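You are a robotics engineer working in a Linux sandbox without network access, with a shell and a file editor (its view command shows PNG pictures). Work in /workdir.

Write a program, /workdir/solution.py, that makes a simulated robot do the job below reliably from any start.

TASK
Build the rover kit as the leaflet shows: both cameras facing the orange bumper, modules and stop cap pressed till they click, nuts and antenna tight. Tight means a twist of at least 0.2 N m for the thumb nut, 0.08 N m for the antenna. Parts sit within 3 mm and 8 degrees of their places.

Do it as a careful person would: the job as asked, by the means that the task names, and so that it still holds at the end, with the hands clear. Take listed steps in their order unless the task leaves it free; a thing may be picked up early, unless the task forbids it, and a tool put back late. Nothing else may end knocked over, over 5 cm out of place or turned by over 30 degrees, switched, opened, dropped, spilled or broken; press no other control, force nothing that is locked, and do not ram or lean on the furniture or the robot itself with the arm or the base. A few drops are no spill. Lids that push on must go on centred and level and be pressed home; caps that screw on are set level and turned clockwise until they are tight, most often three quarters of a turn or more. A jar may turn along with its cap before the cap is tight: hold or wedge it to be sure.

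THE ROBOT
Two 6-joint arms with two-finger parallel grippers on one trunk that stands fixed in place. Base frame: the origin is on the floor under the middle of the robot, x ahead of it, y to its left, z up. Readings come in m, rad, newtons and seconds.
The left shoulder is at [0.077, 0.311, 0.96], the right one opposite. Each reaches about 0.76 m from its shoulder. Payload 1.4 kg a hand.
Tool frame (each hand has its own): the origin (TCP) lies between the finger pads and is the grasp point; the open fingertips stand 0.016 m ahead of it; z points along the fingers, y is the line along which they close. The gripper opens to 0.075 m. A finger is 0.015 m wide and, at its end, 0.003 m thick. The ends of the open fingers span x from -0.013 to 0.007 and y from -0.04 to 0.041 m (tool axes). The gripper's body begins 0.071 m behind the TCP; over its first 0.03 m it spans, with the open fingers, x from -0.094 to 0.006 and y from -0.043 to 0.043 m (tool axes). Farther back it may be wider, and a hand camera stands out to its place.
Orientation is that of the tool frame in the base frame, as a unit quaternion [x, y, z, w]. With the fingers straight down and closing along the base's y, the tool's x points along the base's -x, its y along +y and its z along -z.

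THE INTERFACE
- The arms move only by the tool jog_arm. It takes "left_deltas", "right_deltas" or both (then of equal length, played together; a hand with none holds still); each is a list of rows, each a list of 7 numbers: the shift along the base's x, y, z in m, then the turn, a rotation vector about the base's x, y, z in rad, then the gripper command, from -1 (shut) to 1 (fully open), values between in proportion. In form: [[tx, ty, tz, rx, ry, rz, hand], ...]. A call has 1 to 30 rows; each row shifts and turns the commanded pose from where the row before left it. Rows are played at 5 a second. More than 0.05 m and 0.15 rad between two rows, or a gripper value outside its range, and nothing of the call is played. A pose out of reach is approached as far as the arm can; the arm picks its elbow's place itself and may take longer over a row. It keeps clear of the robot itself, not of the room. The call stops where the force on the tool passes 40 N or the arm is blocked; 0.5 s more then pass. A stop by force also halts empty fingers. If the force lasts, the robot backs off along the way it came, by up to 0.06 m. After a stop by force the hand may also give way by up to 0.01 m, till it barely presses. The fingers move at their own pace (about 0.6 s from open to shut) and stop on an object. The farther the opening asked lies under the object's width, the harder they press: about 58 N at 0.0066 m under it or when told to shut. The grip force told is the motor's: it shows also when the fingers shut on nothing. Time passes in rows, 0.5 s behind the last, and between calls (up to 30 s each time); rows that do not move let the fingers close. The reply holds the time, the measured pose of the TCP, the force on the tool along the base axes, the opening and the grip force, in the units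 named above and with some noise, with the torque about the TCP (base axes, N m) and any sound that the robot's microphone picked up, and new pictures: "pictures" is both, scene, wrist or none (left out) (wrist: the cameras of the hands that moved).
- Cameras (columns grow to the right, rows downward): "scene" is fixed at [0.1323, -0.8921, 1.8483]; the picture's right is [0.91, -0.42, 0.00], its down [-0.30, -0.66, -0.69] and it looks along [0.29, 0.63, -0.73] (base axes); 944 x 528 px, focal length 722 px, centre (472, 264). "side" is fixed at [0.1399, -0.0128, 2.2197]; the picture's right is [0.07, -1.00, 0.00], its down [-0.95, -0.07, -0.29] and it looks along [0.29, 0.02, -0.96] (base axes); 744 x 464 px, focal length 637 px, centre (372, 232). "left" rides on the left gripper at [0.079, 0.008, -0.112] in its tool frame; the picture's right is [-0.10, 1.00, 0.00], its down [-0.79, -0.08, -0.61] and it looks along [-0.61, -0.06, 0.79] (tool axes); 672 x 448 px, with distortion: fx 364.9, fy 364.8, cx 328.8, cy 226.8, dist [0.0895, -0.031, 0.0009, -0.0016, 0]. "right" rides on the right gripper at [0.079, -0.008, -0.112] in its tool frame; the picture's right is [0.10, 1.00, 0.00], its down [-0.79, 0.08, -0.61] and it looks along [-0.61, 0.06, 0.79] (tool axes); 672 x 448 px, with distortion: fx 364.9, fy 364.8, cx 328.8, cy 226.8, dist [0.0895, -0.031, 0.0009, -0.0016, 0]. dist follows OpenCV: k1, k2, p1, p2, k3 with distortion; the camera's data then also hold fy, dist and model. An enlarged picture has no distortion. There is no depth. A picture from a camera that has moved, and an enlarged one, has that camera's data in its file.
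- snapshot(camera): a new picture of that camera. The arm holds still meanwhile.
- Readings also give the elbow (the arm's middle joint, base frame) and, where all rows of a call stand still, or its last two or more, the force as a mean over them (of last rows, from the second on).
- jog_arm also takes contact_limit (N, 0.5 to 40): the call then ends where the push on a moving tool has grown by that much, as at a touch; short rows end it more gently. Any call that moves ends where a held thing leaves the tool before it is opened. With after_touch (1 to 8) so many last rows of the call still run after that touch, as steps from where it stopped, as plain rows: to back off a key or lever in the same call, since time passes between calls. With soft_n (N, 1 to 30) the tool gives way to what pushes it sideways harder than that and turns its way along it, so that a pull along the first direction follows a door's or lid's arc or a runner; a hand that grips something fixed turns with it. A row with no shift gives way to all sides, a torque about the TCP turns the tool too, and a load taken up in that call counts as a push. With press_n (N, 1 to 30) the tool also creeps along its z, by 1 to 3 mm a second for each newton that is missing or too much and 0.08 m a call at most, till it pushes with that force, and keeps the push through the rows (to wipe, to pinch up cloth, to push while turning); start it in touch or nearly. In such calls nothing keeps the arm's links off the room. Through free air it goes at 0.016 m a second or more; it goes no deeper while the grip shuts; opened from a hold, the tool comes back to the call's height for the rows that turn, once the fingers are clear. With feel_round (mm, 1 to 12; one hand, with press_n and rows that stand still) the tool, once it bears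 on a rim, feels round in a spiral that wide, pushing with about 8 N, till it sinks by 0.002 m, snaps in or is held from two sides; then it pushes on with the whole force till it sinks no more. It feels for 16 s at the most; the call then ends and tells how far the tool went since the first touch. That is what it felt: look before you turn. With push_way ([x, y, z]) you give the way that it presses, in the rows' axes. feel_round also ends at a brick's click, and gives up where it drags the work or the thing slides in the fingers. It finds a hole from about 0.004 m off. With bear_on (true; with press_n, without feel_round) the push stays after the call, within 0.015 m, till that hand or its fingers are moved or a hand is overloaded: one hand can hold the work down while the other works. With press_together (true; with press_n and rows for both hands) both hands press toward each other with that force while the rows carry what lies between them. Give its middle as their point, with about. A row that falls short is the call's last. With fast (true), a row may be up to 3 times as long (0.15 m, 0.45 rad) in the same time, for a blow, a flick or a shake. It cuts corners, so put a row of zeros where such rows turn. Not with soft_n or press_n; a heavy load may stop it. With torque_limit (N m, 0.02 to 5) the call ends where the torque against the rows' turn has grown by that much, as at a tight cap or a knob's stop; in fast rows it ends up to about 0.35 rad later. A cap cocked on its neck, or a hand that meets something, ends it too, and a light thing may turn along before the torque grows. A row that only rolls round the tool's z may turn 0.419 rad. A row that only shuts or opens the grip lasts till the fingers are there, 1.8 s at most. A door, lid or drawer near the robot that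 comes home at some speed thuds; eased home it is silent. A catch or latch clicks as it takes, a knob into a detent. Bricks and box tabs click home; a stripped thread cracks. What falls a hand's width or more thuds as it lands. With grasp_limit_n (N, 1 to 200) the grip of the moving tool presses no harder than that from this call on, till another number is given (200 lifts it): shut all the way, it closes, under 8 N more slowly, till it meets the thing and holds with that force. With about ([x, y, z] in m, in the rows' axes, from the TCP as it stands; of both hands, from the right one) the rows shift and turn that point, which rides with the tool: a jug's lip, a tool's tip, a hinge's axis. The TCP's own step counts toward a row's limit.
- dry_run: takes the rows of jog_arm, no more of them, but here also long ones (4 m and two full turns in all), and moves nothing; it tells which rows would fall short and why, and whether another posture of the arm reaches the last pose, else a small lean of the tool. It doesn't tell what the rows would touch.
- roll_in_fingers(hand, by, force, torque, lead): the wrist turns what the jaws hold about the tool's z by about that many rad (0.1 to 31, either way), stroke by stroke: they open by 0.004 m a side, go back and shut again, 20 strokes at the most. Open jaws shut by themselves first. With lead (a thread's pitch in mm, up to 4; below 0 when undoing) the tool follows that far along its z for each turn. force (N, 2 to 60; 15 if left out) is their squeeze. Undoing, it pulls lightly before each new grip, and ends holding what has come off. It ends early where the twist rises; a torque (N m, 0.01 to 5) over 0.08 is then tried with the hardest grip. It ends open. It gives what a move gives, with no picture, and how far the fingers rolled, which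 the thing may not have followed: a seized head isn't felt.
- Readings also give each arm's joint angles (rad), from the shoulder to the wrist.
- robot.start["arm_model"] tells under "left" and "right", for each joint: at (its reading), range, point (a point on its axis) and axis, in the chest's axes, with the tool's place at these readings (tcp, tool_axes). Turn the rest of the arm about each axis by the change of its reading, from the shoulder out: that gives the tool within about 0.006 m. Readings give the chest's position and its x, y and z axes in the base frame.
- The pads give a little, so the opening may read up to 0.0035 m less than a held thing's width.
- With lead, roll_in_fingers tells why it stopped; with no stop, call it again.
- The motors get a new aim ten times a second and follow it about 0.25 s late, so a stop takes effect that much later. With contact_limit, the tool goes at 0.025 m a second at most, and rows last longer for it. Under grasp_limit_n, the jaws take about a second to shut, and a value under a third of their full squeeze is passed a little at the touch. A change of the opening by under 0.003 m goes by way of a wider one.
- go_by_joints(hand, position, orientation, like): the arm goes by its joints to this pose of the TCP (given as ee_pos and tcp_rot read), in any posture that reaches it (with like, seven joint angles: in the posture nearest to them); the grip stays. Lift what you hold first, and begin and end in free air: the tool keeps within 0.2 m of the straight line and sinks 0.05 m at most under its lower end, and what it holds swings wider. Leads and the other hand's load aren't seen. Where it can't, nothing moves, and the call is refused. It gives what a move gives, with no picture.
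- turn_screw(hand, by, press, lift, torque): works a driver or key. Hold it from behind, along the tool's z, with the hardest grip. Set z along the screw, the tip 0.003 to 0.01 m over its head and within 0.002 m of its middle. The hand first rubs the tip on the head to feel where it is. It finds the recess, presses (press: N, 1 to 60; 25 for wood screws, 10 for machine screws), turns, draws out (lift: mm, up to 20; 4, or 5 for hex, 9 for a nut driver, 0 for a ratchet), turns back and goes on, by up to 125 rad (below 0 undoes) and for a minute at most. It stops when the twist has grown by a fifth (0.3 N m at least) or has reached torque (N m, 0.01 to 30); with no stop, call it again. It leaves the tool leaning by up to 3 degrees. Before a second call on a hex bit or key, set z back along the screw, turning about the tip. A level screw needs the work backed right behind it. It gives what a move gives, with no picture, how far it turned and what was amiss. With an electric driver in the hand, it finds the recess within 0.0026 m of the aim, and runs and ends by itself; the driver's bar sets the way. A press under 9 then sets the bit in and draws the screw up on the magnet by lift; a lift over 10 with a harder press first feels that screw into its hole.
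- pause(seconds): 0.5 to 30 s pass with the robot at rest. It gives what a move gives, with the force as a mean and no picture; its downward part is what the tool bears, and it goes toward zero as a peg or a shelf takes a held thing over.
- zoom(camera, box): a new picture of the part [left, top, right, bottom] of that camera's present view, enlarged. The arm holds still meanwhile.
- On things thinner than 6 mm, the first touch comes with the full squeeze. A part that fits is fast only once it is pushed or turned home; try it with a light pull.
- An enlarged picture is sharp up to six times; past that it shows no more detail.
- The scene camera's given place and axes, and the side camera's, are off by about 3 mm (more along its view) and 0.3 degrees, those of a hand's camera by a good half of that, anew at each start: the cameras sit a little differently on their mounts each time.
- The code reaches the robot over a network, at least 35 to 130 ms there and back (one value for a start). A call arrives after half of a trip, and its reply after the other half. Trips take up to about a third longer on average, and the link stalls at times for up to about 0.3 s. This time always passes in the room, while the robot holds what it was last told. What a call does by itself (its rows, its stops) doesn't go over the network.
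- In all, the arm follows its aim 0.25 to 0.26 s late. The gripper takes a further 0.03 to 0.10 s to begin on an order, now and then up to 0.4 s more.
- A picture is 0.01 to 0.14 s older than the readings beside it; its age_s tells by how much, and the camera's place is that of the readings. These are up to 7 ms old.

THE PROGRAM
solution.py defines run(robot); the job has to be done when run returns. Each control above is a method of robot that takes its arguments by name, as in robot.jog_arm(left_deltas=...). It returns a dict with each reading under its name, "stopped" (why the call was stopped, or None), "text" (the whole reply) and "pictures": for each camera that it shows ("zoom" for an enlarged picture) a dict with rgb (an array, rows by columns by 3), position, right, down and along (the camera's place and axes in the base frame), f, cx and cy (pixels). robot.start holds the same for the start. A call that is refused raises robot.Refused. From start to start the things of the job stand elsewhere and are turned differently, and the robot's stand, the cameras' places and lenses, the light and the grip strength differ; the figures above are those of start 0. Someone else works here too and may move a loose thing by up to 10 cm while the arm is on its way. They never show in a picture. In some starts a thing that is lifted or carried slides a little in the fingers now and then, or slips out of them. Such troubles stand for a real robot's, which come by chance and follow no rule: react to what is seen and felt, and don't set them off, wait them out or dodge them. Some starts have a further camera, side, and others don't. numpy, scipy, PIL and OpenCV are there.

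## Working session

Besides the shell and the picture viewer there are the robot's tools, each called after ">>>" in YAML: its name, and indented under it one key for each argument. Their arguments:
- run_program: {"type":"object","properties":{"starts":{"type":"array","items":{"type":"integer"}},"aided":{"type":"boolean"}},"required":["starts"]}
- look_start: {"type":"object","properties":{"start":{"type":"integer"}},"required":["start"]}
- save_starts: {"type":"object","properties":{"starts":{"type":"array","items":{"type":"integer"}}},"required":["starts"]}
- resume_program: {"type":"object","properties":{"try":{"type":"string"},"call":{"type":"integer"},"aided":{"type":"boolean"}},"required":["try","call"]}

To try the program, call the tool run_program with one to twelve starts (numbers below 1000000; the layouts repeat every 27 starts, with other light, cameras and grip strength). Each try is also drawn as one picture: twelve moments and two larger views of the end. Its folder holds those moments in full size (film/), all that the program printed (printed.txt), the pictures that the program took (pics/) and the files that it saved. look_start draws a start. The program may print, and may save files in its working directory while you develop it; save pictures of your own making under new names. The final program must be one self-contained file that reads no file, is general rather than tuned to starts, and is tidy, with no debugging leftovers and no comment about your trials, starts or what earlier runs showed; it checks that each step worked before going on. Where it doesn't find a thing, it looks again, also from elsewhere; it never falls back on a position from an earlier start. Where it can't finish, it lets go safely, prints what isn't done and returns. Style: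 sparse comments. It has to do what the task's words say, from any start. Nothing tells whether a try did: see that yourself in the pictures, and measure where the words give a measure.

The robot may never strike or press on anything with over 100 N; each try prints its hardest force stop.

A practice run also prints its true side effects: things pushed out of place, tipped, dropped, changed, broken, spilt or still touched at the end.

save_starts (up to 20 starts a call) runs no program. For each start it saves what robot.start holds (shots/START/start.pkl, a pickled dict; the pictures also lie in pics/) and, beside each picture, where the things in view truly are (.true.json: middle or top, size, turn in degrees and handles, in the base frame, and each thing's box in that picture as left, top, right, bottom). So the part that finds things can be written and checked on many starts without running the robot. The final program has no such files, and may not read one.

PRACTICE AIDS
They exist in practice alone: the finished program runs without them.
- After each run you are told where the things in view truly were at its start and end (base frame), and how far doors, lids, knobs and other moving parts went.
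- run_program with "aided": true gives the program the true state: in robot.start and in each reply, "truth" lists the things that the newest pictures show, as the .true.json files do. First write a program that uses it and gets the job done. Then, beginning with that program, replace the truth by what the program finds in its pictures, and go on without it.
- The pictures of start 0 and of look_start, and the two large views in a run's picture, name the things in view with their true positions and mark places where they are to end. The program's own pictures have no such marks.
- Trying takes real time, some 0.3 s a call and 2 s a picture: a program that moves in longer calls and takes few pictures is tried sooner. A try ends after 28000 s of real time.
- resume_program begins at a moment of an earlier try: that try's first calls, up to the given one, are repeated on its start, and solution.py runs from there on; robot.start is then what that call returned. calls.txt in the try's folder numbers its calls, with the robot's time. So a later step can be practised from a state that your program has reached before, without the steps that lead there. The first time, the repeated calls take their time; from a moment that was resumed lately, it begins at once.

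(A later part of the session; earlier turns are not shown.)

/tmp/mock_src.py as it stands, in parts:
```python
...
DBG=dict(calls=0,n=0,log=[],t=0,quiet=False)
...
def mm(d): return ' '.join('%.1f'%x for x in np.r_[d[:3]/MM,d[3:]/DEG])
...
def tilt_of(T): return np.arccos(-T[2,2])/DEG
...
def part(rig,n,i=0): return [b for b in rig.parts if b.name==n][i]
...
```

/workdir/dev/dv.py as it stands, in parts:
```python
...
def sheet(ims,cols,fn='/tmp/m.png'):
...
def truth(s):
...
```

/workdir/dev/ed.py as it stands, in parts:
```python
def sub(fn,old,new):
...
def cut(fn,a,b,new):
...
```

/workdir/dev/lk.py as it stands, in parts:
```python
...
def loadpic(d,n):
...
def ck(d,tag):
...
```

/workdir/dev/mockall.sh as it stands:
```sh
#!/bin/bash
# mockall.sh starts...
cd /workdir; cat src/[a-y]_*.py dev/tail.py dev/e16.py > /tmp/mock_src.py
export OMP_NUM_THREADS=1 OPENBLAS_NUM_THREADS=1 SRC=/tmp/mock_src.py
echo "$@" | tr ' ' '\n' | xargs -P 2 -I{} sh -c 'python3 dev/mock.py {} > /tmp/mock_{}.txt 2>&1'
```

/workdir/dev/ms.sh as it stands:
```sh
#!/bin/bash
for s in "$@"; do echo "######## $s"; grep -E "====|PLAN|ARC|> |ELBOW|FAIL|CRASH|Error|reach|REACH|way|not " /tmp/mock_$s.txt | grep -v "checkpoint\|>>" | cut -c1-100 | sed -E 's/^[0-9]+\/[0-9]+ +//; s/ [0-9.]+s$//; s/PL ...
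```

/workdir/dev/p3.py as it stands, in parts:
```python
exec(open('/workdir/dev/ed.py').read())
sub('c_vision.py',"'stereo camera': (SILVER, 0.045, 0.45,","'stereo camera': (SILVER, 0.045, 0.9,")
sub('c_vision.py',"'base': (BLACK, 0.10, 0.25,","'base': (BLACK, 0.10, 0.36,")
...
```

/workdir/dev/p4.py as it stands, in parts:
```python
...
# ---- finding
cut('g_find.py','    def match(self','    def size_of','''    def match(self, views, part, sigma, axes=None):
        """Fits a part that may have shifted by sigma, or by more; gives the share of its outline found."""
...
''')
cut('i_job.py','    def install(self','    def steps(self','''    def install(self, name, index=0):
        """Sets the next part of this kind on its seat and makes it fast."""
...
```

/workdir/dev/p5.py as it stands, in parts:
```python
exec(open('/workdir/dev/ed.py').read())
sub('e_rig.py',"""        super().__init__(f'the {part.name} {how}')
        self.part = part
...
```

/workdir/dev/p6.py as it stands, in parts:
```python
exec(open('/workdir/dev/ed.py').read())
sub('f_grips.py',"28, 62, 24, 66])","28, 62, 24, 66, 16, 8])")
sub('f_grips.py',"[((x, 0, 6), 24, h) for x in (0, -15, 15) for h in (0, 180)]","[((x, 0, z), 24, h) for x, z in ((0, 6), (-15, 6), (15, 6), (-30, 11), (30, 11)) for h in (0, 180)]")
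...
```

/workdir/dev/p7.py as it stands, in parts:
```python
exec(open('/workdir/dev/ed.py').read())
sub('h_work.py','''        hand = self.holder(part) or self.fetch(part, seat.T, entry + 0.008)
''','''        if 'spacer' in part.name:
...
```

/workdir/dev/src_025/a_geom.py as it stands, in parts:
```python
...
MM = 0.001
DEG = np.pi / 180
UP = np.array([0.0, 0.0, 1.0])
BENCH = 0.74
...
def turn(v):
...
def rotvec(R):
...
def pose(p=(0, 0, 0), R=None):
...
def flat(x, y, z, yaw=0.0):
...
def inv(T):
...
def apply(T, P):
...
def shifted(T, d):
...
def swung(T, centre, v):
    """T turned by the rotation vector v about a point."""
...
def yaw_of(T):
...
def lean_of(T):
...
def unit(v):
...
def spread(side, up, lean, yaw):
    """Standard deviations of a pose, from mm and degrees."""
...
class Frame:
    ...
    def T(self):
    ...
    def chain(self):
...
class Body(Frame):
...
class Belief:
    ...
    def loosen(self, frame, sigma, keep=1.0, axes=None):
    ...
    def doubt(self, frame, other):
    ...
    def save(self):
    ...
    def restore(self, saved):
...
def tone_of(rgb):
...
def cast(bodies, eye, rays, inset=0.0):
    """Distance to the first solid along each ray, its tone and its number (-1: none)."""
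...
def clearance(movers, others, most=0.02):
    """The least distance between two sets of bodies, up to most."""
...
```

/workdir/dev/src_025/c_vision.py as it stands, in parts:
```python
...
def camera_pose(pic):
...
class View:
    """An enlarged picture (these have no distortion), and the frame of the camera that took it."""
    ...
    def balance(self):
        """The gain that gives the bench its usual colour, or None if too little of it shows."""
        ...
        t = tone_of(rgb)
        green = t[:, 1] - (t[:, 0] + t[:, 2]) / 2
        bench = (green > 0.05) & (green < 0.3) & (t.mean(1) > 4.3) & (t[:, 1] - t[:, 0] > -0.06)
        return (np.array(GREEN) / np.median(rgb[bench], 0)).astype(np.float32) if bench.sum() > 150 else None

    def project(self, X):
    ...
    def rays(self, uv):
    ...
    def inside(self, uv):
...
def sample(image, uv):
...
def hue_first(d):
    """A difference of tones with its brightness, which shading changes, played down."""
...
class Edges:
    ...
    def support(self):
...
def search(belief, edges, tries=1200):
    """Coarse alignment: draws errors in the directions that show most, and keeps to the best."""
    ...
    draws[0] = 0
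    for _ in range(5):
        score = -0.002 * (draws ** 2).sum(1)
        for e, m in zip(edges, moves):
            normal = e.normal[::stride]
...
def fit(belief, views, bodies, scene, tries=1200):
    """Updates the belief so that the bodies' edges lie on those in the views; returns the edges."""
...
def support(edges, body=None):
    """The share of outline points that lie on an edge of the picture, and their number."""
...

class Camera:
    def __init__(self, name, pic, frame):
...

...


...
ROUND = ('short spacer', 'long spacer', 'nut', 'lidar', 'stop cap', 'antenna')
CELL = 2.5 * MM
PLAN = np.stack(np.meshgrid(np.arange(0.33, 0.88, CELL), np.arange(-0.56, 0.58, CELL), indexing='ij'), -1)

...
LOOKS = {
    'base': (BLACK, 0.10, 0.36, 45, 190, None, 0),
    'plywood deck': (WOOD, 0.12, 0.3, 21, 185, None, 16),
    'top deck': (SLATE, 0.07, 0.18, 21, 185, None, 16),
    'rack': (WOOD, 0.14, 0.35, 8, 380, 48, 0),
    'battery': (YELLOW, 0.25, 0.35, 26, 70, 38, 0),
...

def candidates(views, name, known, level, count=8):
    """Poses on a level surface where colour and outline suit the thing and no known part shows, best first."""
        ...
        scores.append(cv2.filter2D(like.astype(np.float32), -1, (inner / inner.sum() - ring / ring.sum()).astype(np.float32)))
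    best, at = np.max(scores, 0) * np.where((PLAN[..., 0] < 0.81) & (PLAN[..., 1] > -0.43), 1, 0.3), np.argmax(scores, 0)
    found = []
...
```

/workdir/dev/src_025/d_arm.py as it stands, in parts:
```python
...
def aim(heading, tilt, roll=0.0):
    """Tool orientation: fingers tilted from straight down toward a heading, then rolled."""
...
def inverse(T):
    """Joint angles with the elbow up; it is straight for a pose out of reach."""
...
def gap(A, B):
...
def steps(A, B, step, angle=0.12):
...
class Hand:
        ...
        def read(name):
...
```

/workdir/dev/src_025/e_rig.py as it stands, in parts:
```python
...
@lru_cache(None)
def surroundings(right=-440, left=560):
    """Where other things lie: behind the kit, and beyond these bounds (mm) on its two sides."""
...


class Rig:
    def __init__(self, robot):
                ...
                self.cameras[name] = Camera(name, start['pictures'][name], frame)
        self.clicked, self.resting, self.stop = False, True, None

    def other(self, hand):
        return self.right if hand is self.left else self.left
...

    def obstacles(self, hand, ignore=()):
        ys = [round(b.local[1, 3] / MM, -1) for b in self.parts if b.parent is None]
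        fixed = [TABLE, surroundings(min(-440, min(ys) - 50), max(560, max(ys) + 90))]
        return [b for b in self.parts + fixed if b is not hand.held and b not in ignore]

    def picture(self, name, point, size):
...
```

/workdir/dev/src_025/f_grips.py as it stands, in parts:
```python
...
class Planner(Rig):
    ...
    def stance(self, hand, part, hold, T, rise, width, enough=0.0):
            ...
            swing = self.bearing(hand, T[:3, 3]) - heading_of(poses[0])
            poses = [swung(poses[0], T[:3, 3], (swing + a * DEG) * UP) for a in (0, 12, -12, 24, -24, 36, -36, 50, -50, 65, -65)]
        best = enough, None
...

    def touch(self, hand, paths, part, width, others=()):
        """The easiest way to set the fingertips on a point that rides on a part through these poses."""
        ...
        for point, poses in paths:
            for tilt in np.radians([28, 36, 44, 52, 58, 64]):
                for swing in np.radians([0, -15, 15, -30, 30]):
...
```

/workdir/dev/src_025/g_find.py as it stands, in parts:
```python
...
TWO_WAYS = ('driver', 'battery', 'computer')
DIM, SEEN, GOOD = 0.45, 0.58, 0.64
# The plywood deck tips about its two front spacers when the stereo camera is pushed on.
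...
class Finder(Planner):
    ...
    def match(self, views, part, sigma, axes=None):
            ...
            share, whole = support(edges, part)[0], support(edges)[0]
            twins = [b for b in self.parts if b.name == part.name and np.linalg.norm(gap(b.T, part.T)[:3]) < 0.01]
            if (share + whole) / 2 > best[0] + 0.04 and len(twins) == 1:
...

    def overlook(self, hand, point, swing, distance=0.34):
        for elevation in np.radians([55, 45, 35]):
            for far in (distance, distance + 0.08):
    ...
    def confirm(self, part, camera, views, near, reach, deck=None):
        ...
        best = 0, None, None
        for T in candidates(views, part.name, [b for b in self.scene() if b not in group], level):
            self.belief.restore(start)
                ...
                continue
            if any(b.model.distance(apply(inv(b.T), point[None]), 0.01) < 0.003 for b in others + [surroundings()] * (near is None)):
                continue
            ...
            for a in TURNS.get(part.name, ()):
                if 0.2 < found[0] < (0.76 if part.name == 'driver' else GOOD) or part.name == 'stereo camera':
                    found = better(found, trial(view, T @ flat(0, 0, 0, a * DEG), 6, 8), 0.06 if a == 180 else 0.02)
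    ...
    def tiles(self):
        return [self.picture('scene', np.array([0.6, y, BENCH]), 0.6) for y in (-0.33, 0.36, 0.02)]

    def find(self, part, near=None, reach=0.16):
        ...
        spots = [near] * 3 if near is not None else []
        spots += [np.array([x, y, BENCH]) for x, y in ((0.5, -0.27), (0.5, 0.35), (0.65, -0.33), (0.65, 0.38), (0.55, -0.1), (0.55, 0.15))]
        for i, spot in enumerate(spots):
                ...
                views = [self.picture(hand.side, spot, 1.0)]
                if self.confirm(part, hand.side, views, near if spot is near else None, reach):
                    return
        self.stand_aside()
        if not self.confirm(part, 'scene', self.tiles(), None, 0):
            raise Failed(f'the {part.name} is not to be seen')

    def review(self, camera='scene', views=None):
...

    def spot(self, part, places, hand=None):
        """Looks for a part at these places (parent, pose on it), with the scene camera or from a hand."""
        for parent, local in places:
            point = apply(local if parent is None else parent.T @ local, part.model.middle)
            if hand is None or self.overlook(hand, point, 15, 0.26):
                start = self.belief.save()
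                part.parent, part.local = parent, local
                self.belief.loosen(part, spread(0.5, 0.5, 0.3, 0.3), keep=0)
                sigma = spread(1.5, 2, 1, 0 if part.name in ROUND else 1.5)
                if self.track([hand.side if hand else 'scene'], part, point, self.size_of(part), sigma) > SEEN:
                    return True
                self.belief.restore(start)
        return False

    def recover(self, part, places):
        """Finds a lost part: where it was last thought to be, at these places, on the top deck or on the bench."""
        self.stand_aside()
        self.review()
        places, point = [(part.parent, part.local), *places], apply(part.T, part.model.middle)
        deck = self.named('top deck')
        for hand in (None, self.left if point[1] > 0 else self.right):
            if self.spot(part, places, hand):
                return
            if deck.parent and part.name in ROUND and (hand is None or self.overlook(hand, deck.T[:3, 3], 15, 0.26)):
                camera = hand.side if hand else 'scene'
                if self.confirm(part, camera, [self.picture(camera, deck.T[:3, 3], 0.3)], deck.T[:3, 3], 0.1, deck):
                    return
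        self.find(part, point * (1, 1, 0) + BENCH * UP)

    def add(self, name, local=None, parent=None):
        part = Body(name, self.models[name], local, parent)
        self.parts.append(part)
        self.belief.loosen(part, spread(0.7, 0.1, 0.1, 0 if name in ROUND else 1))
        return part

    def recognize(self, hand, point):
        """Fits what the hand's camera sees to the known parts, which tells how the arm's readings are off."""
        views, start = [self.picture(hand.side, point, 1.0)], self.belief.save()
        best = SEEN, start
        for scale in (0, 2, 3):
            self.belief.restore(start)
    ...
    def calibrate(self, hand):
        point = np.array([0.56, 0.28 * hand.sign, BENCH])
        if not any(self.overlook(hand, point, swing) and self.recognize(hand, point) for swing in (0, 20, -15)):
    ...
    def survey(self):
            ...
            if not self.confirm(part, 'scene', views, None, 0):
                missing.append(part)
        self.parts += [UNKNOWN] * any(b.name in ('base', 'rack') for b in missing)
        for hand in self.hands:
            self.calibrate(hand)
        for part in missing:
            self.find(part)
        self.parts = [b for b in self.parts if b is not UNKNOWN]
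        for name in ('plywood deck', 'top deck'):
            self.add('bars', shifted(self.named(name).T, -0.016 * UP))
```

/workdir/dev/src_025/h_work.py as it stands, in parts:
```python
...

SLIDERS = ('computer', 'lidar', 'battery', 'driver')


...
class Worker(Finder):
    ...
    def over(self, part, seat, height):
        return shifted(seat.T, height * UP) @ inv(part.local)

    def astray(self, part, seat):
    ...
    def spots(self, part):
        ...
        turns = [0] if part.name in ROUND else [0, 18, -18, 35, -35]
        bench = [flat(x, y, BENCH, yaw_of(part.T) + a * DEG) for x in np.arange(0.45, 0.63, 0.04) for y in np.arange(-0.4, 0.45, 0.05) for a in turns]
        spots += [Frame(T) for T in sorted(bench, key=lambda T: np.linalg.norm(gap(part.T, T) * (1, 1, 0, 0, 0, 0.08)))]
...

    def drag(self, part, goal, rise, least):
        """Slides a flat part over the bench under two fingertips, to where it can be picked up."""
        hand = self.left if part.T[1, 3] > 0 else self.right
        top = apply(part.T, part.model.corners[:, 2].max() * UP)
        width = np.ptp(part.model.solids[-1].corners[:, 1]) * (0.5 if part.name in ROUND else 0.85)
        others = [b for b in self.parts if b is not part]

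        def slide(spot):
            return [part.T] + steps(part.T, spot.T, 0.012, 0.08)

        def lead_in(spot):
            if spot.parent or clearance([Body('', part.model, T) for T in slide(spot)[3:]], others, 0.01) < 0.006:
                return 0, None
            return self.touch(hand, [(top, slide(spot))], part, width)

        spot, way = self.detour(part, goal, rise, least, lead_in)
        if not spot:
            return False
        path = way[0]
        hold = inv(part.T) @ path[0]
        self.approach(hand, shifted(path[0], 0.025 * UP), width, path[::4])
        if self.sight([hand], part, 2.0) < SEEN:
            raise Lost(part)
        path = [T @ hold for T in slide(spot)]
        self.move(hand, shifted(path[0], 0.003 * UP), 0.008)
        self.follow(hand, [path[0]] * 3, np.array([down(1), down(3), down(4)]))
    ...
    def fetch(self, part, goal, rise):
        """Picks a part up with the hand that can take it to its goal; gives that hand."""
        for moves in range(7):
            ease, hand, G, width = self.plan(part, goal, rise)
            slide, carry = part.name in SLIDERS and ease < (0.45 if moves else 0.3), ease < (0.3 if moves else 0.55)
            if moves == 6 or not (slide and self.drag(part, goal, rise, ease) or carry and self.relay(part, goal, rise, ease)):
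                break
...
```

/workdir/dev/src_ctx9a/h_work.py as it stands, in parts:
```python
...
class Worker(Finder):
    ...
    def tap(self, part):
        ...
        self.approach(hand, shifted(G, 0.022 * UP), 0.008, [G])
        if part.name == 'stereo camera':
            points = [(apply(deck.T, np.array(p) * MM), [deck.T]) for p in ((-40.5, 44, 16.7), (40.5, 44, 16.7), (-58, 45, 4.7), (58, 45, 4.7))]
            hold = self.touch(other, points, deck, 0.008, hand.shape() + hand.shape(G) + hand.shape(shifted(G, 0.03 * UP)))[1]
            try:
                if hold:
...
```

```bash
cd /workdir; cat dev/ed.py; cat > /tmp/e.py <<'E'
exec(open('/workdir/dev/ed.py').read())
# white balance by the commonest hue
sub('c_vision.py','''        green = t[:, 1] - (t[:, 0] + t[:, 2]) / 2
        bench = (green > 0.05) & (green < 0.3) & (t.mean(1) > 4.3) & (t[:, 1] - t[:, 0] > -0.06)
''','''        green, warm = t[:, 1] - (t[:, 0] + t[:, 2]) / 2, t[:, 0] - t[:, 2]
        bench = (green > 0.05) & (green < 0.3) & (t.mean(1) > 4.3)
        bench &= max((np.abs(warm - w) < 0.1 for w in np.arange(-0.5, 0.8, 0.02)), key=lambda like: (like & bench).sum())
''')
sub('c_vision.py','np.arange(-0.56, 0.58, CELL)','np.arange(-0.64, 0.66, CELL)')
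sub('c_vision.py','def candidates(views, name, known, level, count=8):','def candidates(views, name, known, level, right, count=8):')
sub('c_vision.py','(PLAN[..., 1] > -0.43)','(PLAN[..., 1] > right)')
sub('c_vision.py','''class Camera:''','''def paint(view, body, scene):
    """How well the picture shows a body's colours where it should, from 0 to 1."""
    eye = view.frame.T[:3, 3]
    uv = view.project(apply(body.T, body.model.corners))[0]
    uv = np.stack(np.meshgrid(*np.linspace(uv.min(0), uv.max(0), 50).T), -1).reshape(-1, 2)
    uv = uv[view.inside(uv)]
    _, tone, which = cast([body] + [b for b in scene if b is not body], eye, view.rays(uv))
    own = (which >= 0) & (which < 100) & ~np.isnan(tone[:, 0])
    if own.sum() < 20:
        return 0.5
    d = hue_first(tone_of(sample(view.image, uv[None, own])[0]) - tone[own])
    return np.exp(-0.5 * (np.linalg.norm(d, axis=1) / 0.45) ** 4).mean()


class Camera:''')
sub('e_rig.py','def surroundings(right=-440, left=560):','def surroundings(right, left):')
sub('e_rig.py','''        self.clicked, self.resting, self.stop = False, True, None
''','''        self.clicked, self.resting, self.stop = False, True, None
        self.middle = 0.0
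''')
sub('e_rig.py','''    def obstacles(self, hand, ignore=()):
        ys = [round(b.local[1, 3] / MM, -1) for b in self.parts if b.parent is None]
        fixed = [TABLE, surroundings(min(-440, min(ys) - 50), max(560, max(ys) + 90))]
        return [b for b in self.parts + fixed if b is not hand.held and b not in ignore]
''','''    def beyond(self):
        ys = np.round([self.middle / MM] + [b.local[1, 3] / MM for b in self.parts if b.parent is None], -1)
        return surroundings(min(ys[0] - 490, ys.min() - 50), max(ys[0] + 510, ys.max() + 90))

    def obstacles(self, hand, ignore=()):
        return [b for b in self.parts + [TABLE, self.beyond()] if b is not hand.held and b not in ignore]
''')
sub('g_find.py','np.linalg.norm(gap(b.T, part.T)[:3]) < 0.01]','np.linalg.norm(gap(b.T, part.T)[:2]) < 0.012]')
sub('g_find.py','[b for b in self.scene() if b not in group], level):','[b for b in self.scene() if b not in group], level, self.middle - 0.48):')
sub('g_find.py','[surroundings()] * (near is None)','[self.beyond()] * (near is None)')
sub('g_find.py',"for y in (-0.33, 0.36, 0.02)]","for y in (-0.36, 0.36, 0.0)]")
sub('g_find.py',"spots += [np.array([x, y, BENCH]) for x, y in ((0.5, -0.27), (0.5, 0.35), (0.65, -0.33), (0.65, 0.38), (0.55, -0.1), (0.55, 0.15))]",
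"spots += [np.array([x, self.middle + y, BENCH])\n                  for x, y in ((0.5, -0.32), (0.5, 0.3), (0.65, -0.38), (0.65, 0.33), (0.55, -0.15), (0.55, 0.1))]")
sub('g_find.py','''                missing.append(part)
''','''                missing.append(part)
            self.middle = self.named('base').T[1, 3]
''')
sub('g_find.py','''        for part in missing:
            self.find(part)
''','''        for part in missing:
            self.find(part)
            self.middle = self.named('base').T[1, 3]
''')
sub('g_find.py',"point = np.array([0.56, 0.28 * hand.sign, BENCH])","point = np.array([0.56, self.middle - 0.045 + 0.28 * hand.sign, BENCH])")
sub('h_work.py',"bench = [flat(x, y, BENCH, yaw_of(part.T) + a * DEG) for x in np.arange(0.45, 0.63, 0.04) for y in np.arange(-0.4, 0.45, 0.05) for a in turns]",
"bench = [flat(x, self.middle + y, BENCH, yaw_of(part.T) + a * DEG)\n                 for x in np.arange(0.45, 0.63, 0.04) for y in np.arange(-0.445, 0.4, 0.05) for a in turns]")
sub('i_job.py','''        for _ in range(5):
            goals = [flat(x, y, BENCH, yaw * DEG) for x in np.arange(0.56, 0.7, 0.003) for y in (0.04, 0.03, 0.05)]
''','''        goals = [flat(x, y, BENCH, yaw * DEG) for x in np.arange(0.56, 0.7, 0.003) for y in np.arange(-0.1, 0.16, 0.01)]
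        goals.sort(key=lambda T: T[0, 3] + np.interp(abs(T[1, 3] - 0.04), (0, 0.01, 0.14), (0, 0.002, 0.14)))
        for _ in range(5):
''')
E
python3 /tmp/e.py; cat dev/worlds.py; cat dev/t40.py dev/t42.py | head -70
```

```text
def sub(fn,old,new):
    s=open('/workdir/src/'+fn).read(); assert s.count(old)==1,(fn,s.count(old),old); open('/workdir/src/'+fn,'w').write(s.replace(old,new))
def cut(fn,a,b,new):
    s=open('/workdir/src/'+fn).read(); i=s.index(a); j=s.index(b,i+1) if b else len(s); open('/workdir/src/'+fn,'w').write(s[:i]+new+s[j:])
exec(open('/workdir/dev/dv.py').read())
import os
W={}
for s in range(17):
    st=pickle.load(open(f'/workdir/shots/{s}/start.pkl','rb')); t=truth(s)
    views=[]
    for c in ('side','scene'):
        if c in st['pictures']:
            p=st['pictures'][c]; f=Frame(camera_pose(p)); g=View(p,f).balance(); views.append(View(p,f,g))
    def cands(name,ok):
        out=[]
        for v in views[::-1]:
            for sc,T in candidates([v],name,10):
                if ok(T[:3,3]) and all(np.linalg.norm((T-U)[:2,3])>0.02 for _,U in out): out.append((sc,T))
        return sorted(out,key=lambda x:-x[0])
    inside=lambda p:-0.42<p[1]<-0.15 and 0.4<p[0]<0.82 and all(np.linalg.norm((p-T[:3,3])[:2])>(0.11 if 'deck' in n else 0.025) for n,T in t)
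    lid=cands('lidar',inside); cap=cands('stop cap',inside); nut=cands('nut',inside)
    sp=sorted([T for n,T in t if 'spacer' in n],key=lambda T:-T[1,3]); rack=sp[0]@flat(0.16,0,-0.008)
    d=sp[-1][:3,3]-sp[0][:3,3]; rack=flat(*(sp[0][:2,3]+unit(d)[:2]*0.16),BENCH,np.arctan2(d[1],d[0]))
    w=[(n,T) for n,T in t if 'spacer' not in n and n!='mast']+[('rack',rack)]
    for n,c in (('lidar',lid),('stop cap',cap),('nut',nut)):
        if c: w.append((n,c[0][1]))
    print(s,len(t),*['%s %s'%(n,[('%.2f %.3f %.3f'%(sc,*T[:2,3])) for sc,T in c[:1]]) for n,c in (('lidar',lid),('cap',cap),('nut',nut))])
    W[s]=[(n,T.tolist()) for n,T in w]
json.dump(W,open('/workdir/dev/worlds.json','w'))
# planner table: t40.py yaw1 yaw2 names layouts...
import sys,json,pickle,glob
exec(''.join(open(f).read() for f in sorted(glob.glob('/workdir/src/[a-y]_*.py'))))
WS=json.load(open('/workdir/dev/worlds.json'))
def world(N):
    class R: start=pickle.load(open(f'/workdir/shots/{N}/start.pkl','rb'))
    rig=Builder(R()); rig.models=kit_models(); W=list(WS[str(N)])
    if not any(n=='stop cap' for n,_ in W): W.append(('stop cap',flat(0.53,-0.21,BENCH)))
    for n,T in W:
        p=rig.add(n,np.array(T))
        for small,x in RACK if n=='rack' else []: rig.add(small,flat(x*MM,0,8*MM),p)
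        if 'deck' in n: rig.add('bars',shifted(p.T,-0.016*UP))
    return rig
def goal_for(rig,yaw):
    base=rig.named('base'); others=[b for b in rig.parts if base not in b.chain()]
    goals=[flat(x,y,BENCH,yaw*DEG) for x in np.arange(0.56,0.7,0.003) for y in (0.04,0.03,0.05)]
    return next((T for T in goals if clearance([Body('',base.model,T)],others,0.012)>0.011),flat(*base.T[:3,3],yaw*DEG))
ORDER=[('driver',0),('battery',0),('short spacer',2),('short spacer',1),('short spacer',0),('plywood deck',0),('stereo camera',0),None,('computer',0),('long spacer',2),('long spacer',1),('long spacer',0),('top deck',0),('nut',2),('nut',1),('nut',0),('stop cap',0),('lidar',0),('antenna',0),('mast',0)]
def table(N,y1,y2,names):
    rig=world(N); base=rig.named('base'); base.local=goal_for(rig,y1); out=['%2d x%.0f'%(N,base.T[0,3]*1000)]
    for it in ORDER:
        if it is None: base.local=goal_for(rig,y2); continue
        name,i=it; seat,entry=rig.seat(name,i); part=next(b for b in rig.parts if b.name==name and base not in b.chain())
        if any(name.startswith(n) for n in names):
            s,e=(Frame(shifted(seat.local,0.012*UP),seat.parent),entry-0.012) if 'spacer' in name else (seat,entry)
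            ease,hand,G,w=rig.plan(part,s.T,e+0.008)
            if hand:
                hold=inv(G)@part.T; H=rig.stance(hand,part,hold,s.T,e+0.008,w+3*MM,-9)[1]
                out.append('%s %.2f %s t%.0f e%.0f/%.0f'%(name[:3],ease,hand.side[0],np.arccos(-G[2,2])/DEG,hand.joints(G)[0][2]/DEG,hand.joints(shifted(H,e*UP))[0][2]/DEG))
            else: out.append('%s --- %s'%(name[:3],' '*13))
        part.parent,part.local=seat.parent,seat.local
    print(' | '.join(out),flush=True)
if __name__=='__main__':
    for N in sys.argv[4:]: table(int(N),float(sys.argv[1]),float(sys.argv[2]),sys.argv[3].split(','))
exec(open('/workdir/dev/t40.py').read().split("if __name__")[0])
np.set_printoptions(precision=1,suppress=True,linewidth=200)
def setup(N,upto,y1=-115,y2=-28):
    rig=world(N); base=rig.named('base'); base.local=goal_for(rig,y1)
    for it in ORDER:
        if it is None: base.local=goal_for(rig,y2); continue
        name,i=it; seat,entry=rig.seat(name,i); part=next(b for b in rig.parts if b.name==name and base not in b.chain())
        if it==upto: return rig,part,seat,entry
        part.parent,part.local=seat.parent,seat.local
def put(hand,T,w=None):
    hand.moved(hand.joints(T)[0]); hand.play=0; hand.moved(hand.q)
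    if w is not None: hand.width=w; hand.tool.model=gripper_model(round(w,3))
if __name__=='__main__':
    rig,part,seat,entry=setup(10,('top deck',0))
    ease,hand,G,w=rig.plan(part,seat.T,entry+0.008); put(hand,G,w); rig.belief.attach(part,hand.tool); hand.held=part; put(hand,shifted(G,0.028*UP)); put(rig.left,rig.rest(rig.left))
    H=rig.stance(hand,part,part.local,seat.T,entry+0.008,w+3*MM,-9)[1]
    goal=shifted(H,(entry+0.02)*UP)
    for z in (0,0.02,0.04,0.065,0.09): print(z,hand.joints(shifted(H,z*UP))[0]/DEG,hand.joints(shifted(H,z*UP))[1],rig.room(hand,shifted(H,z*UP)))
    for up in (0,0.025,0.05,0.09,0.14,0.2):
        A=shifted(hand.T,up*UP); print(up,hand.joints(A)[0]/DEG,' '.join('%.2f/%.0f'%(hand.joints(T)[1],rig.room(hand,T)*1000) for T in [between(A,goal,s) for s in np.linspace(0,1,11)]))
    print(rig.route(hand,goal,w,0.018))
```

```bash
cd /workdir; cat > /tmp/e.py <<'E'
exec(open('/workdir/dev/ed.py').read())
cut('g_find.py','    def spot(self','    def add(self','''    def spot(self, part, places, hand=None):
        """Looks for a part at these places (parent, pose on it), with the scene camera or from a hand."""
        for parent, local in places:
            point = apply(local if parent is None else parent.T @ local, part.model.middle)
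            if hand is None or self.overlook(hand, point, 15, 0.26):
                start, free = self.belief.save(), float(parent is not None)
                part.parent, part.local = parent, local
                self.belief.loosen(part, spread(0.5, 0.3, 0.2, 0.3), keep=0)
                view = self.picture(hand.side if hand else 'scene', point, self.size_of(part))
                share = self.match([view], part, spread(1.5, free, free, 0 if part.name in ROUND else 1.5))
                if share > SEEN and paint(view, part, self.scene()) > 0.4:
                    return True
                self.belief.restore(start)
        return False

    def askew(self, part, near):
        """Looks for a part that leans against something or lies on the rover, from two sides at once."""
        hand, base, start = self.left if near[1] > 0 else self.right, self.named('base'), self.belief.save()
        roof = max(b.T[2, 3] + z * MM for b in self.parts for name, z in ROOFS if b.name == name and base in b.chain())
        wide, known = self.picture('scene', near, 0.45), [b for b in self.scene() if b is not part]
        places = [(T, level) for level in (BENCH, roof) for T in candidates([wide], part.name, known, level, -1, 3)
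                  if np.linalg.norm((T[:3, 3] - near)[:2]) < 0.2 and (level == BENCH or np.linalg.norm(gap(T, base.T)[:2]) < 0.1)]
        for T, level in places:
            point = apply(T, part.model.middle)
            if not self.overlook(hand, point, 10, 0.28):
                continue
            views, start = [self.picture(c, point, 2 * part.model.radius + 0.05) for c in ('scene', hand.side)], self.belief.save()
            T, best = T @ flat(0, 0, 0, np.pi * (yaw_of(T) > 0)), (SEEN + 0.02, None)
            for lean in LEANS:
                self.belief.restore(start)
                A = swung(T, point, T[:3, :3] @ np.radians([*lean, 0]))
                part.parent, part.local = None, shifted(A, (level + 0.002 - apply(A, part.model.corners)[:, 2].min()) * UP)
                self.belief.loosen(part, spread(5, 4, 7, 0 if part.name in ROUND else 8), keep=0)
                share = support(fit(self.belief, views, [part], self.scene(), 2400))[0]
                if share > best[0] and min(paint(v, part, self.scene()) for v in views) > 0.4:
                    best = share, self.belief.save()
            self.belief.restore(best[1] or start)
            if best[1]:
                return True
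        return False

    def recover(self, part, places):
        """Finds a lost part: where it was last thought to be, at these places, or wherever it has got to."""
        self.stand_aside()
        self.review()
        point, deck = apply(part.T, part.model.middle), self.named('top deck')
        if part.parent is None:
            places = [(None, flat(*part.T[:2, 3], BENCH + LOOKS[part.name][6] * MM, yaw_of(part.T))), *places]
        else:
            places = [(part.parent, part.local), *places]
        for hand in (None, self.left if point[1] > 0 else self.right):
            if self.spot(part, places, hand):
                return
            if deck.parent and part.name in ROUND and (hand is None or self.overlook(hand, deck.T[:3, 3], 15, 0.26)):
                camera = hand.side if hand else 'scene'
                if self.confirm(part, camera, [self.picture(camera, deck.T[:3, 3], 0.3)], deck.T[:3, 3], 0.1, deck):
                    return
        self.find(part, point * (1, 1, 0) + BENCH * UP)

    def face(self, part):
        """Tells the stereo camera's dark front from its bright back."""
        point = apply(part.T, part.model.middle)
        hand = self.left if point[1] > 0 else self.right
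        for swing in (0, 35, -30):
            if self.overlook(hand, point, swing):
                view, ways = self.picture(hand.side, point, 0.13), []
                for local in (part.local, part.local @ flat(0, 0, 0, np.pi)):
                    body = Body(part.name, part.model, local, part.parent)
                    ways.append((paint(view, body, [b for b in self.scene() if b is not part]), local))
                if abs(ways[0][0] - ways[1][0]) > 0.05:
                    part.local = max(ways, key=lambda w: w[0])[1]
                    return
        raise Lost(part, 'does not show its front')

''')
sub('g_find.py','''                if self.confirm(part, hand.side, views, near if spot is near else None, reach):
                    return
        self.stand_aside()
''','''                if self.confirm(part, hand.side, views, near if spot is near else None, reach):
                    return
            if i == 0 and near is not None and part.name != 'base' and self.askew(part, near):
                return
        self.stand_aside()
''')
sub('g_find.py','''DIM, SEEN, GOOD''','''ROOFS = (('base', 48.3), ('plywood deck', 4.7), ('top deck', 4.7))
LEANS = ((0, 0), (20, 0), (-20, 0), (40, 0), (-40, 0), (0, 15), (0, -15), (0, 30), (0, -30))
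DIM, SEEN, GOOD''')
sub('f_grips.py','(swing + a * DEG) * UP) for a in','(swing + a * DEG) * T[:3, 2]) for a in')
sub('f_grips.py','''    def touch(self, hand, paths, part, width, others=()):''','''    def touch(self, hand, paths, part, width, others=(), tilts=(28, 36, 44, 52, 58, 64)):''')
sub('f_grips.py','for tilt in np.radians([28, 36, 44, 52, 58, 64]):','for tilt in np.radians(tilts):')
sub('h_work.py','''SLIDERS = ('computer', 'lidar', 'battery', 'driver')
''','''SLIDERS = ('computer', 'battery', 'driver')
# At flatter tilts the fingertips slide over a part and do not take it along.
CLINGING = (28, 36, 42, 46)
''')
cut('h_work.py','    def drag(self','        hold = inv(part.T) @ path[0]','''    def drag(self, part, goal, rise, least):
        """Slides a flat part over the bench under two fingertips, to where it can be picked up."""
        hand = self.left if part.T[1, 3] > self.middle - 0.04 else self.right
        top = apply(part.T, part.model.corners[:, 2].max() * UP)
        width = 0.85 * np.ptp(part.model.solids[-1].corners[:, 1])
        others = [b for b in self.parts if b is not part]

        def slide(spot):
            return [part.T] + steps(part.T, spot.T, 0.012, 0.08)

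        def lead_in(spot, points=(top,)):
            if spot.parent or clearance([Body('', part.model, T) for T in slide(spot)[2:]], others, 0.01) < 0.006:
                return 0, None
            return self.touch(hand, [(p, slide(spot)) for p in points], part, width, tilts=CLINGING)

        spot, back = None, unit((hand.origin[:3, 3] - top) * (1, 1, 0))
        if part.name == 'computer' and hand.joints(pose(top - aim(self.bearing(hand, top), 46 * DEG) @ TIP, aim(self.bearing(hand, top), 46 * DEG)))[0][2] < -52 * DEG:
            spot = Frame(shifted(part.T, 0.022 * back))
            way = lead_in(spot, [top + k * MM * back for k in (9, 13, 16, 19)])[1:]
        if not spot or way[0] is None:
            spot, way = self.detour(part, goal, rise, least, lead_in)
        if not spot:
            return False
        path = way[0]
''')
sub('h_work.py','''        spot, back = None, unit((hand.origin[:3, 3] - top) * (1, 1, 0))
        if part.name == 'computer' and hand.joints(pose(top - aim(self.bearing(hand, top), 46 * DEG) @ TIP, aim(self.bearing(hand, top), 46 * DEG)))[0][2] < -52 * DEG:
''','''        spot, back = None, unit((hand.origin[:3, 3] - top) * (1, 1, 0))
        R = aim(self.bearing(hand, top), CLINGING[-1] * DEG)
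        if part.name == 'computer' and hand.joints(pose(top - R @ TIP, R))[0][2] < -50 * DEG:
''')
sub('h_work.py','''            slide, carry = part.name in SLIDERS and ease < (0.45 if moves else 0.3), ease < (0.3 if moves else 0.55)
''','''            slide = part.name in SLIDERS and lean_of(part.T) < 4 * DEG and ease < (0.45 if moves else 0.3)
            carry = ease < (0.3 if moves else 0.55)
''')
sub('h_work.py','''        for moves in range(7):
            ease, hand''','''        if part.name == 'stereo camera':
            self.face(part)
        for moves in range(7):
            ease, hand''')
sub('h_work.py','''        return shifted(seat.T, height * UP) @ inv(part.local)
''','''        """The tool pose that holds a part over its seat, a little flatter if the arm would be too straight."""
        T, hand = shifted(seat.T, height * UP), self.holder(part)
        G = T @ inv(part.local)
        ways = [swung(G, T[:3, 3], -a * DEG * turn(heading_of(G) * UP)[:, 1]) for a in range(4)]
        return max(ways, key=lambda G: min(-57 * DEG, hand.joints(G)[0][2]))
''')
E
python3 /tmp/e.py; grep -n "self.over(" src/*.py | wc -l
cat > dev/worlds2.py <<'E'
exec(open('/workdir/dev/dv.py').read())
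W=json.load(open('/workdir/dev/worlds.json'))
for s in range(17,26):
    w=[]
    for l in open(f'/workdir/runs/025_start{s}/printed.txt'):
        if ' PART ' in l:
            p=l.split(); n=' '.join(p[2:-4]); x,y,z,a=map(float,p[-4:])
            if n=='stereo camera' and a>0: a-=180
            if n not in('bars','short spacer','long spacer','antenna','mast'): w.append((n,flat(x*MM,y*MM,z*MM,a*DEG).tolist()))
    W[str(s)]=w
w=[(n,T.tolist()) for n,T in truth(26) if 'spacer' not in n and n not in('mast','nut')]
w+=[(n,flat(x,y,BENCH,a*DEG).tolist()) for n,x,y,a in [('rack',.451,-.086,-91),('stop cap',.513,-.308,-90),('nut',.556,-.416,-90),('nut',.446,-.357,-90),('nut',.44,-.435,-90),('lidar',.67,-.447,-90)]]
W['26']=w
json.dump(W,open('/workdir/dev/worlds.json','w'))
for s in range(27):
    c=[np.array(T) for n,T in W[str(s)] if n=='computer'][0]; print(s,len(W[str(s)]),'%.0f %.0f'%(np.hypot(c[0,3]-.06,c[1,3]-.3)*1000,yaw_of(c)/DEG),end=' | ')
E
python3 dev/worlds2.py; nohup dev/mockall.sh 26 23 > /dev/null 2>&1 &
```

```text
9
0 13 567 -78 | 1 13 605 -97 | 2 13 632 -85 | 3 13 583 -74 | 4 13 659 -103 | 5 12 687 -112 | 6 13 642 -117 | 7 13 616 -111 | 8 12 581 -98 | 9 13 645 -85 | 10 13 616 -86 | 11 13 593 -93 | 12 13 573 -100 | 13 13 652 -104 | 14 13 576 -88 | 15 13 603 -87 | 16 13 584 -82 | 17 13 570 -86 | 18 13 597 -72 | 19 13 597 -91 | 20 13 683 -88 | 21 13 585 -91 | 22 13 635 -75 | 23 13 692 -88 | 24 13 598 -92 | 25 13 674 -93 | 26 13 555 -103 | 
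```

```bash
cd /workdir; cat > dev/t47.py <<'E'
exec(open('/workdir/dev/lk.py').read())
np.set_printoptions(precision=2,suppress=True,linewidth=200)
def V(rig,d,n,cam,upd=True):
    p=loadpic(d,n); c=rig.cameras[cam]
    for h in rig.hands:
        if h.side==cam and upd: h.moved(inverse(inv(h.origin)@camera_pose(p)@inv(h.mount)))
    v=View(p,c.frame,c.gain if c.gain is not None else 1.0); v.number=n; return v
def aside(rig):
    for h in rig.hands: h.moved(h.joints(pose(h.origin[:3, 3] + (0.13, 0.2 * h.sign, 0.02), aim(h.sign, 5 * DEG)))[0])
DBG['reply']={}
if __name__=='__main__':
  for d in sorted(glob.glob('/workdir/runs/02[45]_*')):
    txt=open(d+'/printed.txt').read()
    if 'checkpoint 1 ' not in txt: continue
    rig=ck(d,'1'); out=[d[14:]]
    cal={s:int(re.search('calibrate %s v([0-9]+)'%s,txt).group(1)) for s in('left','right')}
    for cam,n in (('scene',4),*cal.items()):
        old=rig.cameras[cam].gain; v=V(rig,d,n,cam); new=View(loadpic(d,n),rig.cameras[cam].frame).balance()
        out.append('%s'%(new/old if old is not None and new is not None else (old,new),)); rig.cameras[cam].gain=new
    v=V(rig,d,cal['right'],'right'); p=rig.named('stereo camera'); sc=[b for b in rig.scene() if b is not p]
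    out.append('face %.2f %.2f'%tuple(paint(v,Body('',p.model,p.T@flat(0,0,0,a)),sc) for a in(0,np.pi)))
    aside(rig); tiles=[V(rig,d,n,'scene') for n in(4,5,6)]
    out.append(' '.join('%s %.2f'%(b.name[:3],paint(tiles[0 if b.T[1,3]<-0.16 else 1 if b.T[1,3]>0.2 else 2],b,rig.scene())) for b in [rig.named(n) for n in LOOKS]))
    print(*out,flush=True)
E
OMP_NUM_THREADS=1 python3 dev/t47.py
```

```text
024_start27 [1. 1. 1.] [1. 1. 1.] [1.02 1.02 1.02] face 0.95 0.96 bas 0.94 ply 0.93 top 0.97 rac 0.95 bat 0.76 com 0.88 dri 0.65 ste 0.93 lid 0.95 sto 0.82 nut 0.82 sho 0.58 lon 0.50 ant 0.83 mas 0.97
024_start28 [1. 1. 1.] [1.03 1.04 1.03] [0.99 1.   0.99] face 0.97 0.97 bas 0.96 ply 0.96 top 0.98 rac 0.92 bat 0.88 com 0.98 dri 0.83 ste 0.93 lid 0.93 sto 0.78 nut 0.77 sho 0.40 lon 0.50 ant 0.87 mas 0.97
024_start29 [1. 1. 1.] [1. 1. 1.] [0.99 0.99 0.99] face 0.67 0.90 bas 0.96 ply 0.95 top 0.97 rac 0.90 bat 0.86 com 0.95 dri 0.65 ste 0.40 lid 0.88 sto 0.66 nut 0.78 sho 0.54 lon 0.50 ant 0.97 mas 0.97
024_start3 [1. 1. 1.] [0.98 0.98 0.98] [1.01 1.01 1.01] face 0.98 0.98 bas 0.91 ply 0.90 top 0.96 rac 0.90 bat 0.66 com 0.80 dri 0.49 ste 0.77 lid 0.88 sto 0.72 nut 0.81 sho 0.62 lon 0.50 ant 0.77 mas 0.92
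024_start31 [1. 1. 1.] [0.99 0.99 0.98] [1. 1. 1.] face 1.00 1.00 bas 0.97 ply 0.97 top 0.98 rac 0.92 bat 0.92 com 0.98 dri 0.87 ste 0.94 lid 0.95 sto 0.88 nut 0.77 sho 0.43 lon 0.50 ant 0.93 mas 0.99
024_start32 [1. 1. 1.] [1.   0.99 1.  ] [0.99 0.99 0.99] face 0.90 0.93 bas 0.97 ply 0.97 top 0.98 rac 0.93 bat 0.89 com 0.97 dri 0.51 ste 0.93 lid 0.95 sto 0.82 nut 0.79 sho 0.39 lon 0.50 ant 0.90 mas 0.97
024_start33 [1.   0.99 1.  ] [0.99 0.99 0.99] [1.01 1.01 1.01] face 1.00 1.00 bas 0.97 ply 0.96 top 0.98 rac 0.91 bat 0.83 com 0.98 dri 0.77 ste 0.92 lid 0.92 sto 0.71 nut 0.77 sho 0.60 lon 0.50 ant 0.94 mas 0.98
024_start35 [1. 1. 1.] [1.01 1.01 1.02] [1.   1.   0.99] face 0.94 0.76 bas 0.97 ply 0.96 top 0.97 rac 0.92 bat 0.92 com 0.97 dri 0.86 ste 0.94 lid 0.86 sto 0.82 nut 0.79 sho 0.38 lon 0.50 ant 0.91 mas 0.98
024_start36 [1. 1. 1.] [1.01 1.01 1.01] [1.   0.99 1.  ] face 0.98 0.81 bas 0.97 ply 0.97 top 0.98 rac 0.94 bat 0.83 com 0.98 dri 0.81 ste 0.96 lid 0.91 sto 0.76 nut 0.77 sho 0.58 lon 0.50 ant 0.96 mas 1.00
024_start37 [1. 1. 1.] [1.01 1.01 1.01] [1.01 1.   1.01] face 0.97 0.90 bas 0.95 ply 0.95 top 0.97 rac 0.89 bat 0.85 com 0.96 dri 0.75 ste 0.87 lid 0.90 sto 0.73 nut 0.78 sho 0.50 lon 0.50 ant 0.94 mas 0.98
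024_start39 [1. 1. 1.] [1.   0.99 0.99] [1. 1. 1.] face 0.98 0.98 bas 0.96 ply 0.96 top 0.98 rac 0.89 bat 0.87 com 0.97 dri 0.80 ste 0.93 lid 0.92 sto 0.77 nut 0.75 sho 0.42 lon 0.50 ant 0.95 mas 0.99
024_start41 [1.   0.99 0.99] [1.01 1.01 1.02] [1. 1. 1.] face 0.98 0.95 bas 0.96 ply 0.95 top 0.98 rac 0.95 bat 0.81 com 0.91 dri 0.66 ste 0.94 lid 0.97 sto 0.87 nut 0.79 sho 0.60 lon 0.50 ant 0.88 mas 0.98
025_start17 [1.   1.01 1.  ] [1.   1.   0.99] [1.01 1.   1.01] face 0.50 0.50 bas 0.96 ply 0.92 top 0.98 rac 0.87 bat 0.78 com 0.92 dri 0.62 ste 0.73 lid 0.89 sto 0.82 nut 0.55 sho 0.37 lon 0.50 ant 0.86 mas 0.97
025_start18 [1. 1. 1.] [1. 1. 1.] [1.01 1.01 1.02] face 1.00 1.00 bas 0.95 ply 0.95 top 0.98 rac 0.93 bat 0.84 com 0.88 dri 0.68 ste 0.95 lid 0.96 sto 0.88 nut 0.81 sho 0.44 lon 0.50 ant 0.88 mas 0.96
025_start19 [1. 1. 1.] [0.99 0.99 1.  ] [0.99 0.99 0.99] face 0.95 0.84 bas 0.96 ply 0.95 top 0.97 rac 0.93 bat 0.80 com 0.87 dri 0.69 ste 0.93 lid 0.96 sto 0.81 nut 0.80 sho 0.60 lon 0.50 ant 0.85 mas 0.96
025_start20 [1.   1.   0.99] [1. 1. 1.] [1. 1. 1.] face 0.95 0.89 bas 0.90 ply 0.90 top 0.97 rac 0.81 bat 0.50 com 0.79 dri 0.37 ste 0.74 lid 0.89 sto 0.72 nut 0.69 sho 0.41 lon 0.50 ant 0.80 mas 0.91
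025_start21 [1. 1. 1.] [1. 1. 1.] [1. 1. 1.] face 0.86 0.94 bas 0.96 ply 0.94 top 0.99 rac 0.95 bat 0.78 com 0.91 dri 0.66 ste 0.96 lid 0.97 sto 0.88 nut 0.77 sho 0.52 lon 0.50 ant 0.86 mas 0.97
025_start22 [1. 1. 1.] [0.98 0.98 0.98] [1.   1.   1.01] face 0.98 0.96 bas 0.95 ply 0.95 top 0.98 rac 0.94 bat 0.81 com 0.92 dri 0.66 ste 0.94 lid 0.97 sto 0.84 nut 0.79 sho 0.57 lon 0.50 ant 0.84 mas 0.95
025_start23 [1. 1. 1.] [1.   0.99 1.  ] [1.   1.   0.99] face 0.93 0.87 bas 0.97 ply 0.97 top 0.98 rac 0.93 bat 0.90 com 0.97 dri 0.89 ste 0.94 lid 0.94 sto 0.82 nut 0.81 sho 0.39 lon 0.50 ant 0.92 mas 0.98
025_start24 (None, array([0.88, 1.06, 1.17], dtype=float32)) [0.92 0.92 0.92] [0.94 0.94 0.95] face 0.95 0.82 bas 0.95 ply 0.91 top 0.98 rac 0.94 bat 0.81 com 0.89 dri 0.68 ste 0.95 lid 0.97 sto 0.87 nut 0.79 sho 0.46 lon 0.50 ant 0.76 mas 0.95
025_start25 [1. 1. 1.] [1.01 1.01 1.01] [0.99 0.99 0.99] face 0.99 0.99 bas 0.96 ply 0.96 top 0.97 rac 0.93 bat 0.93 com 0.96 dri 0.84 ste 0.94 lid 0.88 sto 0.79 nut 0.80 sho 0.45 lon 0.50 ant 0.92 mas 0.98
025_start56 [1. 1. 1.] [1. 1. 1.] [0.99 0.99 0.99] face 0.96 0.84 bas 0.97 ply 0.96 top 0.98 rac 0.92 bat 0.91 com 0.98 dri 0.81 ste 0.94 lid 0.94 sto 0.80 nut 0.75 sho 0.39 lon 0.50 ant 0.89 mas 0.98
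025_start59 [1. 1. 1.] [1.   0.99 0.99] [1.   1.   1.01] face 0.71 0.82 bas 0.97 ply 0.97 top 0.98 rac 0.95 bat 0.91 com 0.99 dri 0.87 ste 0.95 lid 0.93 sto 0.88 nut 0.83 sho 0.41 lon 0.50 ant 0.93 mas 0.99
```

```bash
cd /workdir; cat > /tmp/e.py <<'E'
exec(open('/workdir/dev/ed.py').read())
cut('g_find.py','    def face(self','    def add(self','''    def face(self, part):
        """Tells the stereo camera's dark front from its bright back, and turns its model round if need be."""
        point = apply(part.T, part.model.middle)
        hand = self.left if point[1] > 0 else self.right
        for swing in (0, 35, -30):
            if self.overlook(hand, point, swing, 0.22, (35, 27, 43)):
                view, others = self.picture(hand.side, point, 0.13), [b for b in self.scene() if b is not part]
                kept, turned = (paint(view, Body('', part.model, part.T @ flat(0, 0, 0, a)), others) for a in (0, np.pi))
                if turned > kept + 0.2:
                    self.belief.loosen(part, spread(1.5, 0.1, 0.05, 1.5), keep=0)
                    part.local = part.local @ flat(0, 0, 0, np.pi)
                if abs(turned - kept) > 0.2:
                    break

''')
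sub('g_find.py','''swing, distance=0.34):
        for elevation in np.radians([55, 45, 35]):''','''swing, distance=0.34, elevations=(55, 45, 35)):
        for elevation in np.radians(elevations):''')
sub('g_find.py',''' if part.name == 'driver' else GOOD) or part.name == 'stereo camera':''',''' if part.name == 'driver' else GOOD):''')
sub('g_find.py',"paint(view, part, self.scene()) > 0.4:","paint(view, part, self.scene()) > 0.25:")
sub('g_find.py',"for v in views) > 0.4:","for v in views) > 0.25:")
E
python3 /tmp/e.py; cat > dev/t48.py <<'E'
exec(open('/workdir/dev/t47.py').read().split("if __name__")[0])
os.chdir('/tmp/mock')
d='/workdir/runs/025_start18'; rig=ck(d,'end'); aside(rig); p=rig.named('battery')
for hv in (146,181,156,165):
    st=rig.belief.save(); seq=iter([(139,'scene'),(140,'scene'),(hv,'left')]+[(None,None)]*9)
    def pic(c,*a):
        n,c=next(seq)
        if n is None: raise Failed('x')
        return V(rig,d,n,c)
    rig.picture=pic; rig.overlook=lambda *a:True; t=time.time(); DBG.pop('fits',0)
    try: r=rig.askew(p,np.array([.553,.059,BENCH]))
    except Failed: r=None
    fits=DBG.pop('fits'); print(hv,r,mm(np.r_[apply(p.T,p.model.middle),rotvec(turn((0,0,-yaw_of(p.T)))@p.T[:3,:3])]),yaw_of(p.T)/DEG,['%.2f'%f[5] for f in fits],'%.1fs'%(time.time()-t), rig.belief.doubt(p,None)*1000)
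    if r:
        f=max(fits,key=lambda f:f[5]); sheet(f[0],2,'/tmp/m%d.png'%hv)
        seat,entry=rig.seat('battery',0); print(rig.plan(p,seat.T,entry+.008)[0],rig.plan(p,p.T,.02)[0]); sp,way=rig.detour(p,seat.T,entry+.008,0.1,lambda s:rig.plan(p,s.T,0.02)); print(sp and sp.T[:3,3],way and (way[0].side,tilt_of(way[1]),heading_of(way[1])/DEG))
    rig.belief.restore(st); aside(rig)
E
OMP_NUM_THREADS=1 python3 dev/t48.py; dev/ms.sh 26 23
```

```text
146 True 495.0 132.5 763.1 49.6 -0.5 0.0 -92.15603053895877 ['0.57', '0.46', '0.51', '0.67', '0.43', '0.52', '0.46', '0.41', '0.30'] 14.4s [1.22 0.85 1.   5.07 5.58 4.46]
######## 26

######## 23
Traceback (most recent call last):
  File "/workdir/dev/t48.py", line 16, in <module>
    seat,entry=rig.seat('battery',0); print(rig.plan(p,seat.T,entry+.008)[0],rig.plan(p,p.T,.02)[0]); sp,way=rig.detour(p,seat.T,entry+.008,0.1,lambda s:rig.plan(p,s.T,0.02)); print(sp and sp.T[:3,3],way and (way[0].side,tilt_of(way[1]),heading_of(way[1])/DEG))
                                            ~~~~~~~~^^^^^^^^^^^^^^^^^^^^^
  File "<string>", line 41, in g
  File "src", line 1287, in plan
  File "src", line 1274, in stance
  File "src", line 1256, in ease
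  File "src", line 1029, in obstacles
  File "src", line 1025, in beyond
AttributeError: 'Builder' object has no attribute 'middle'
```

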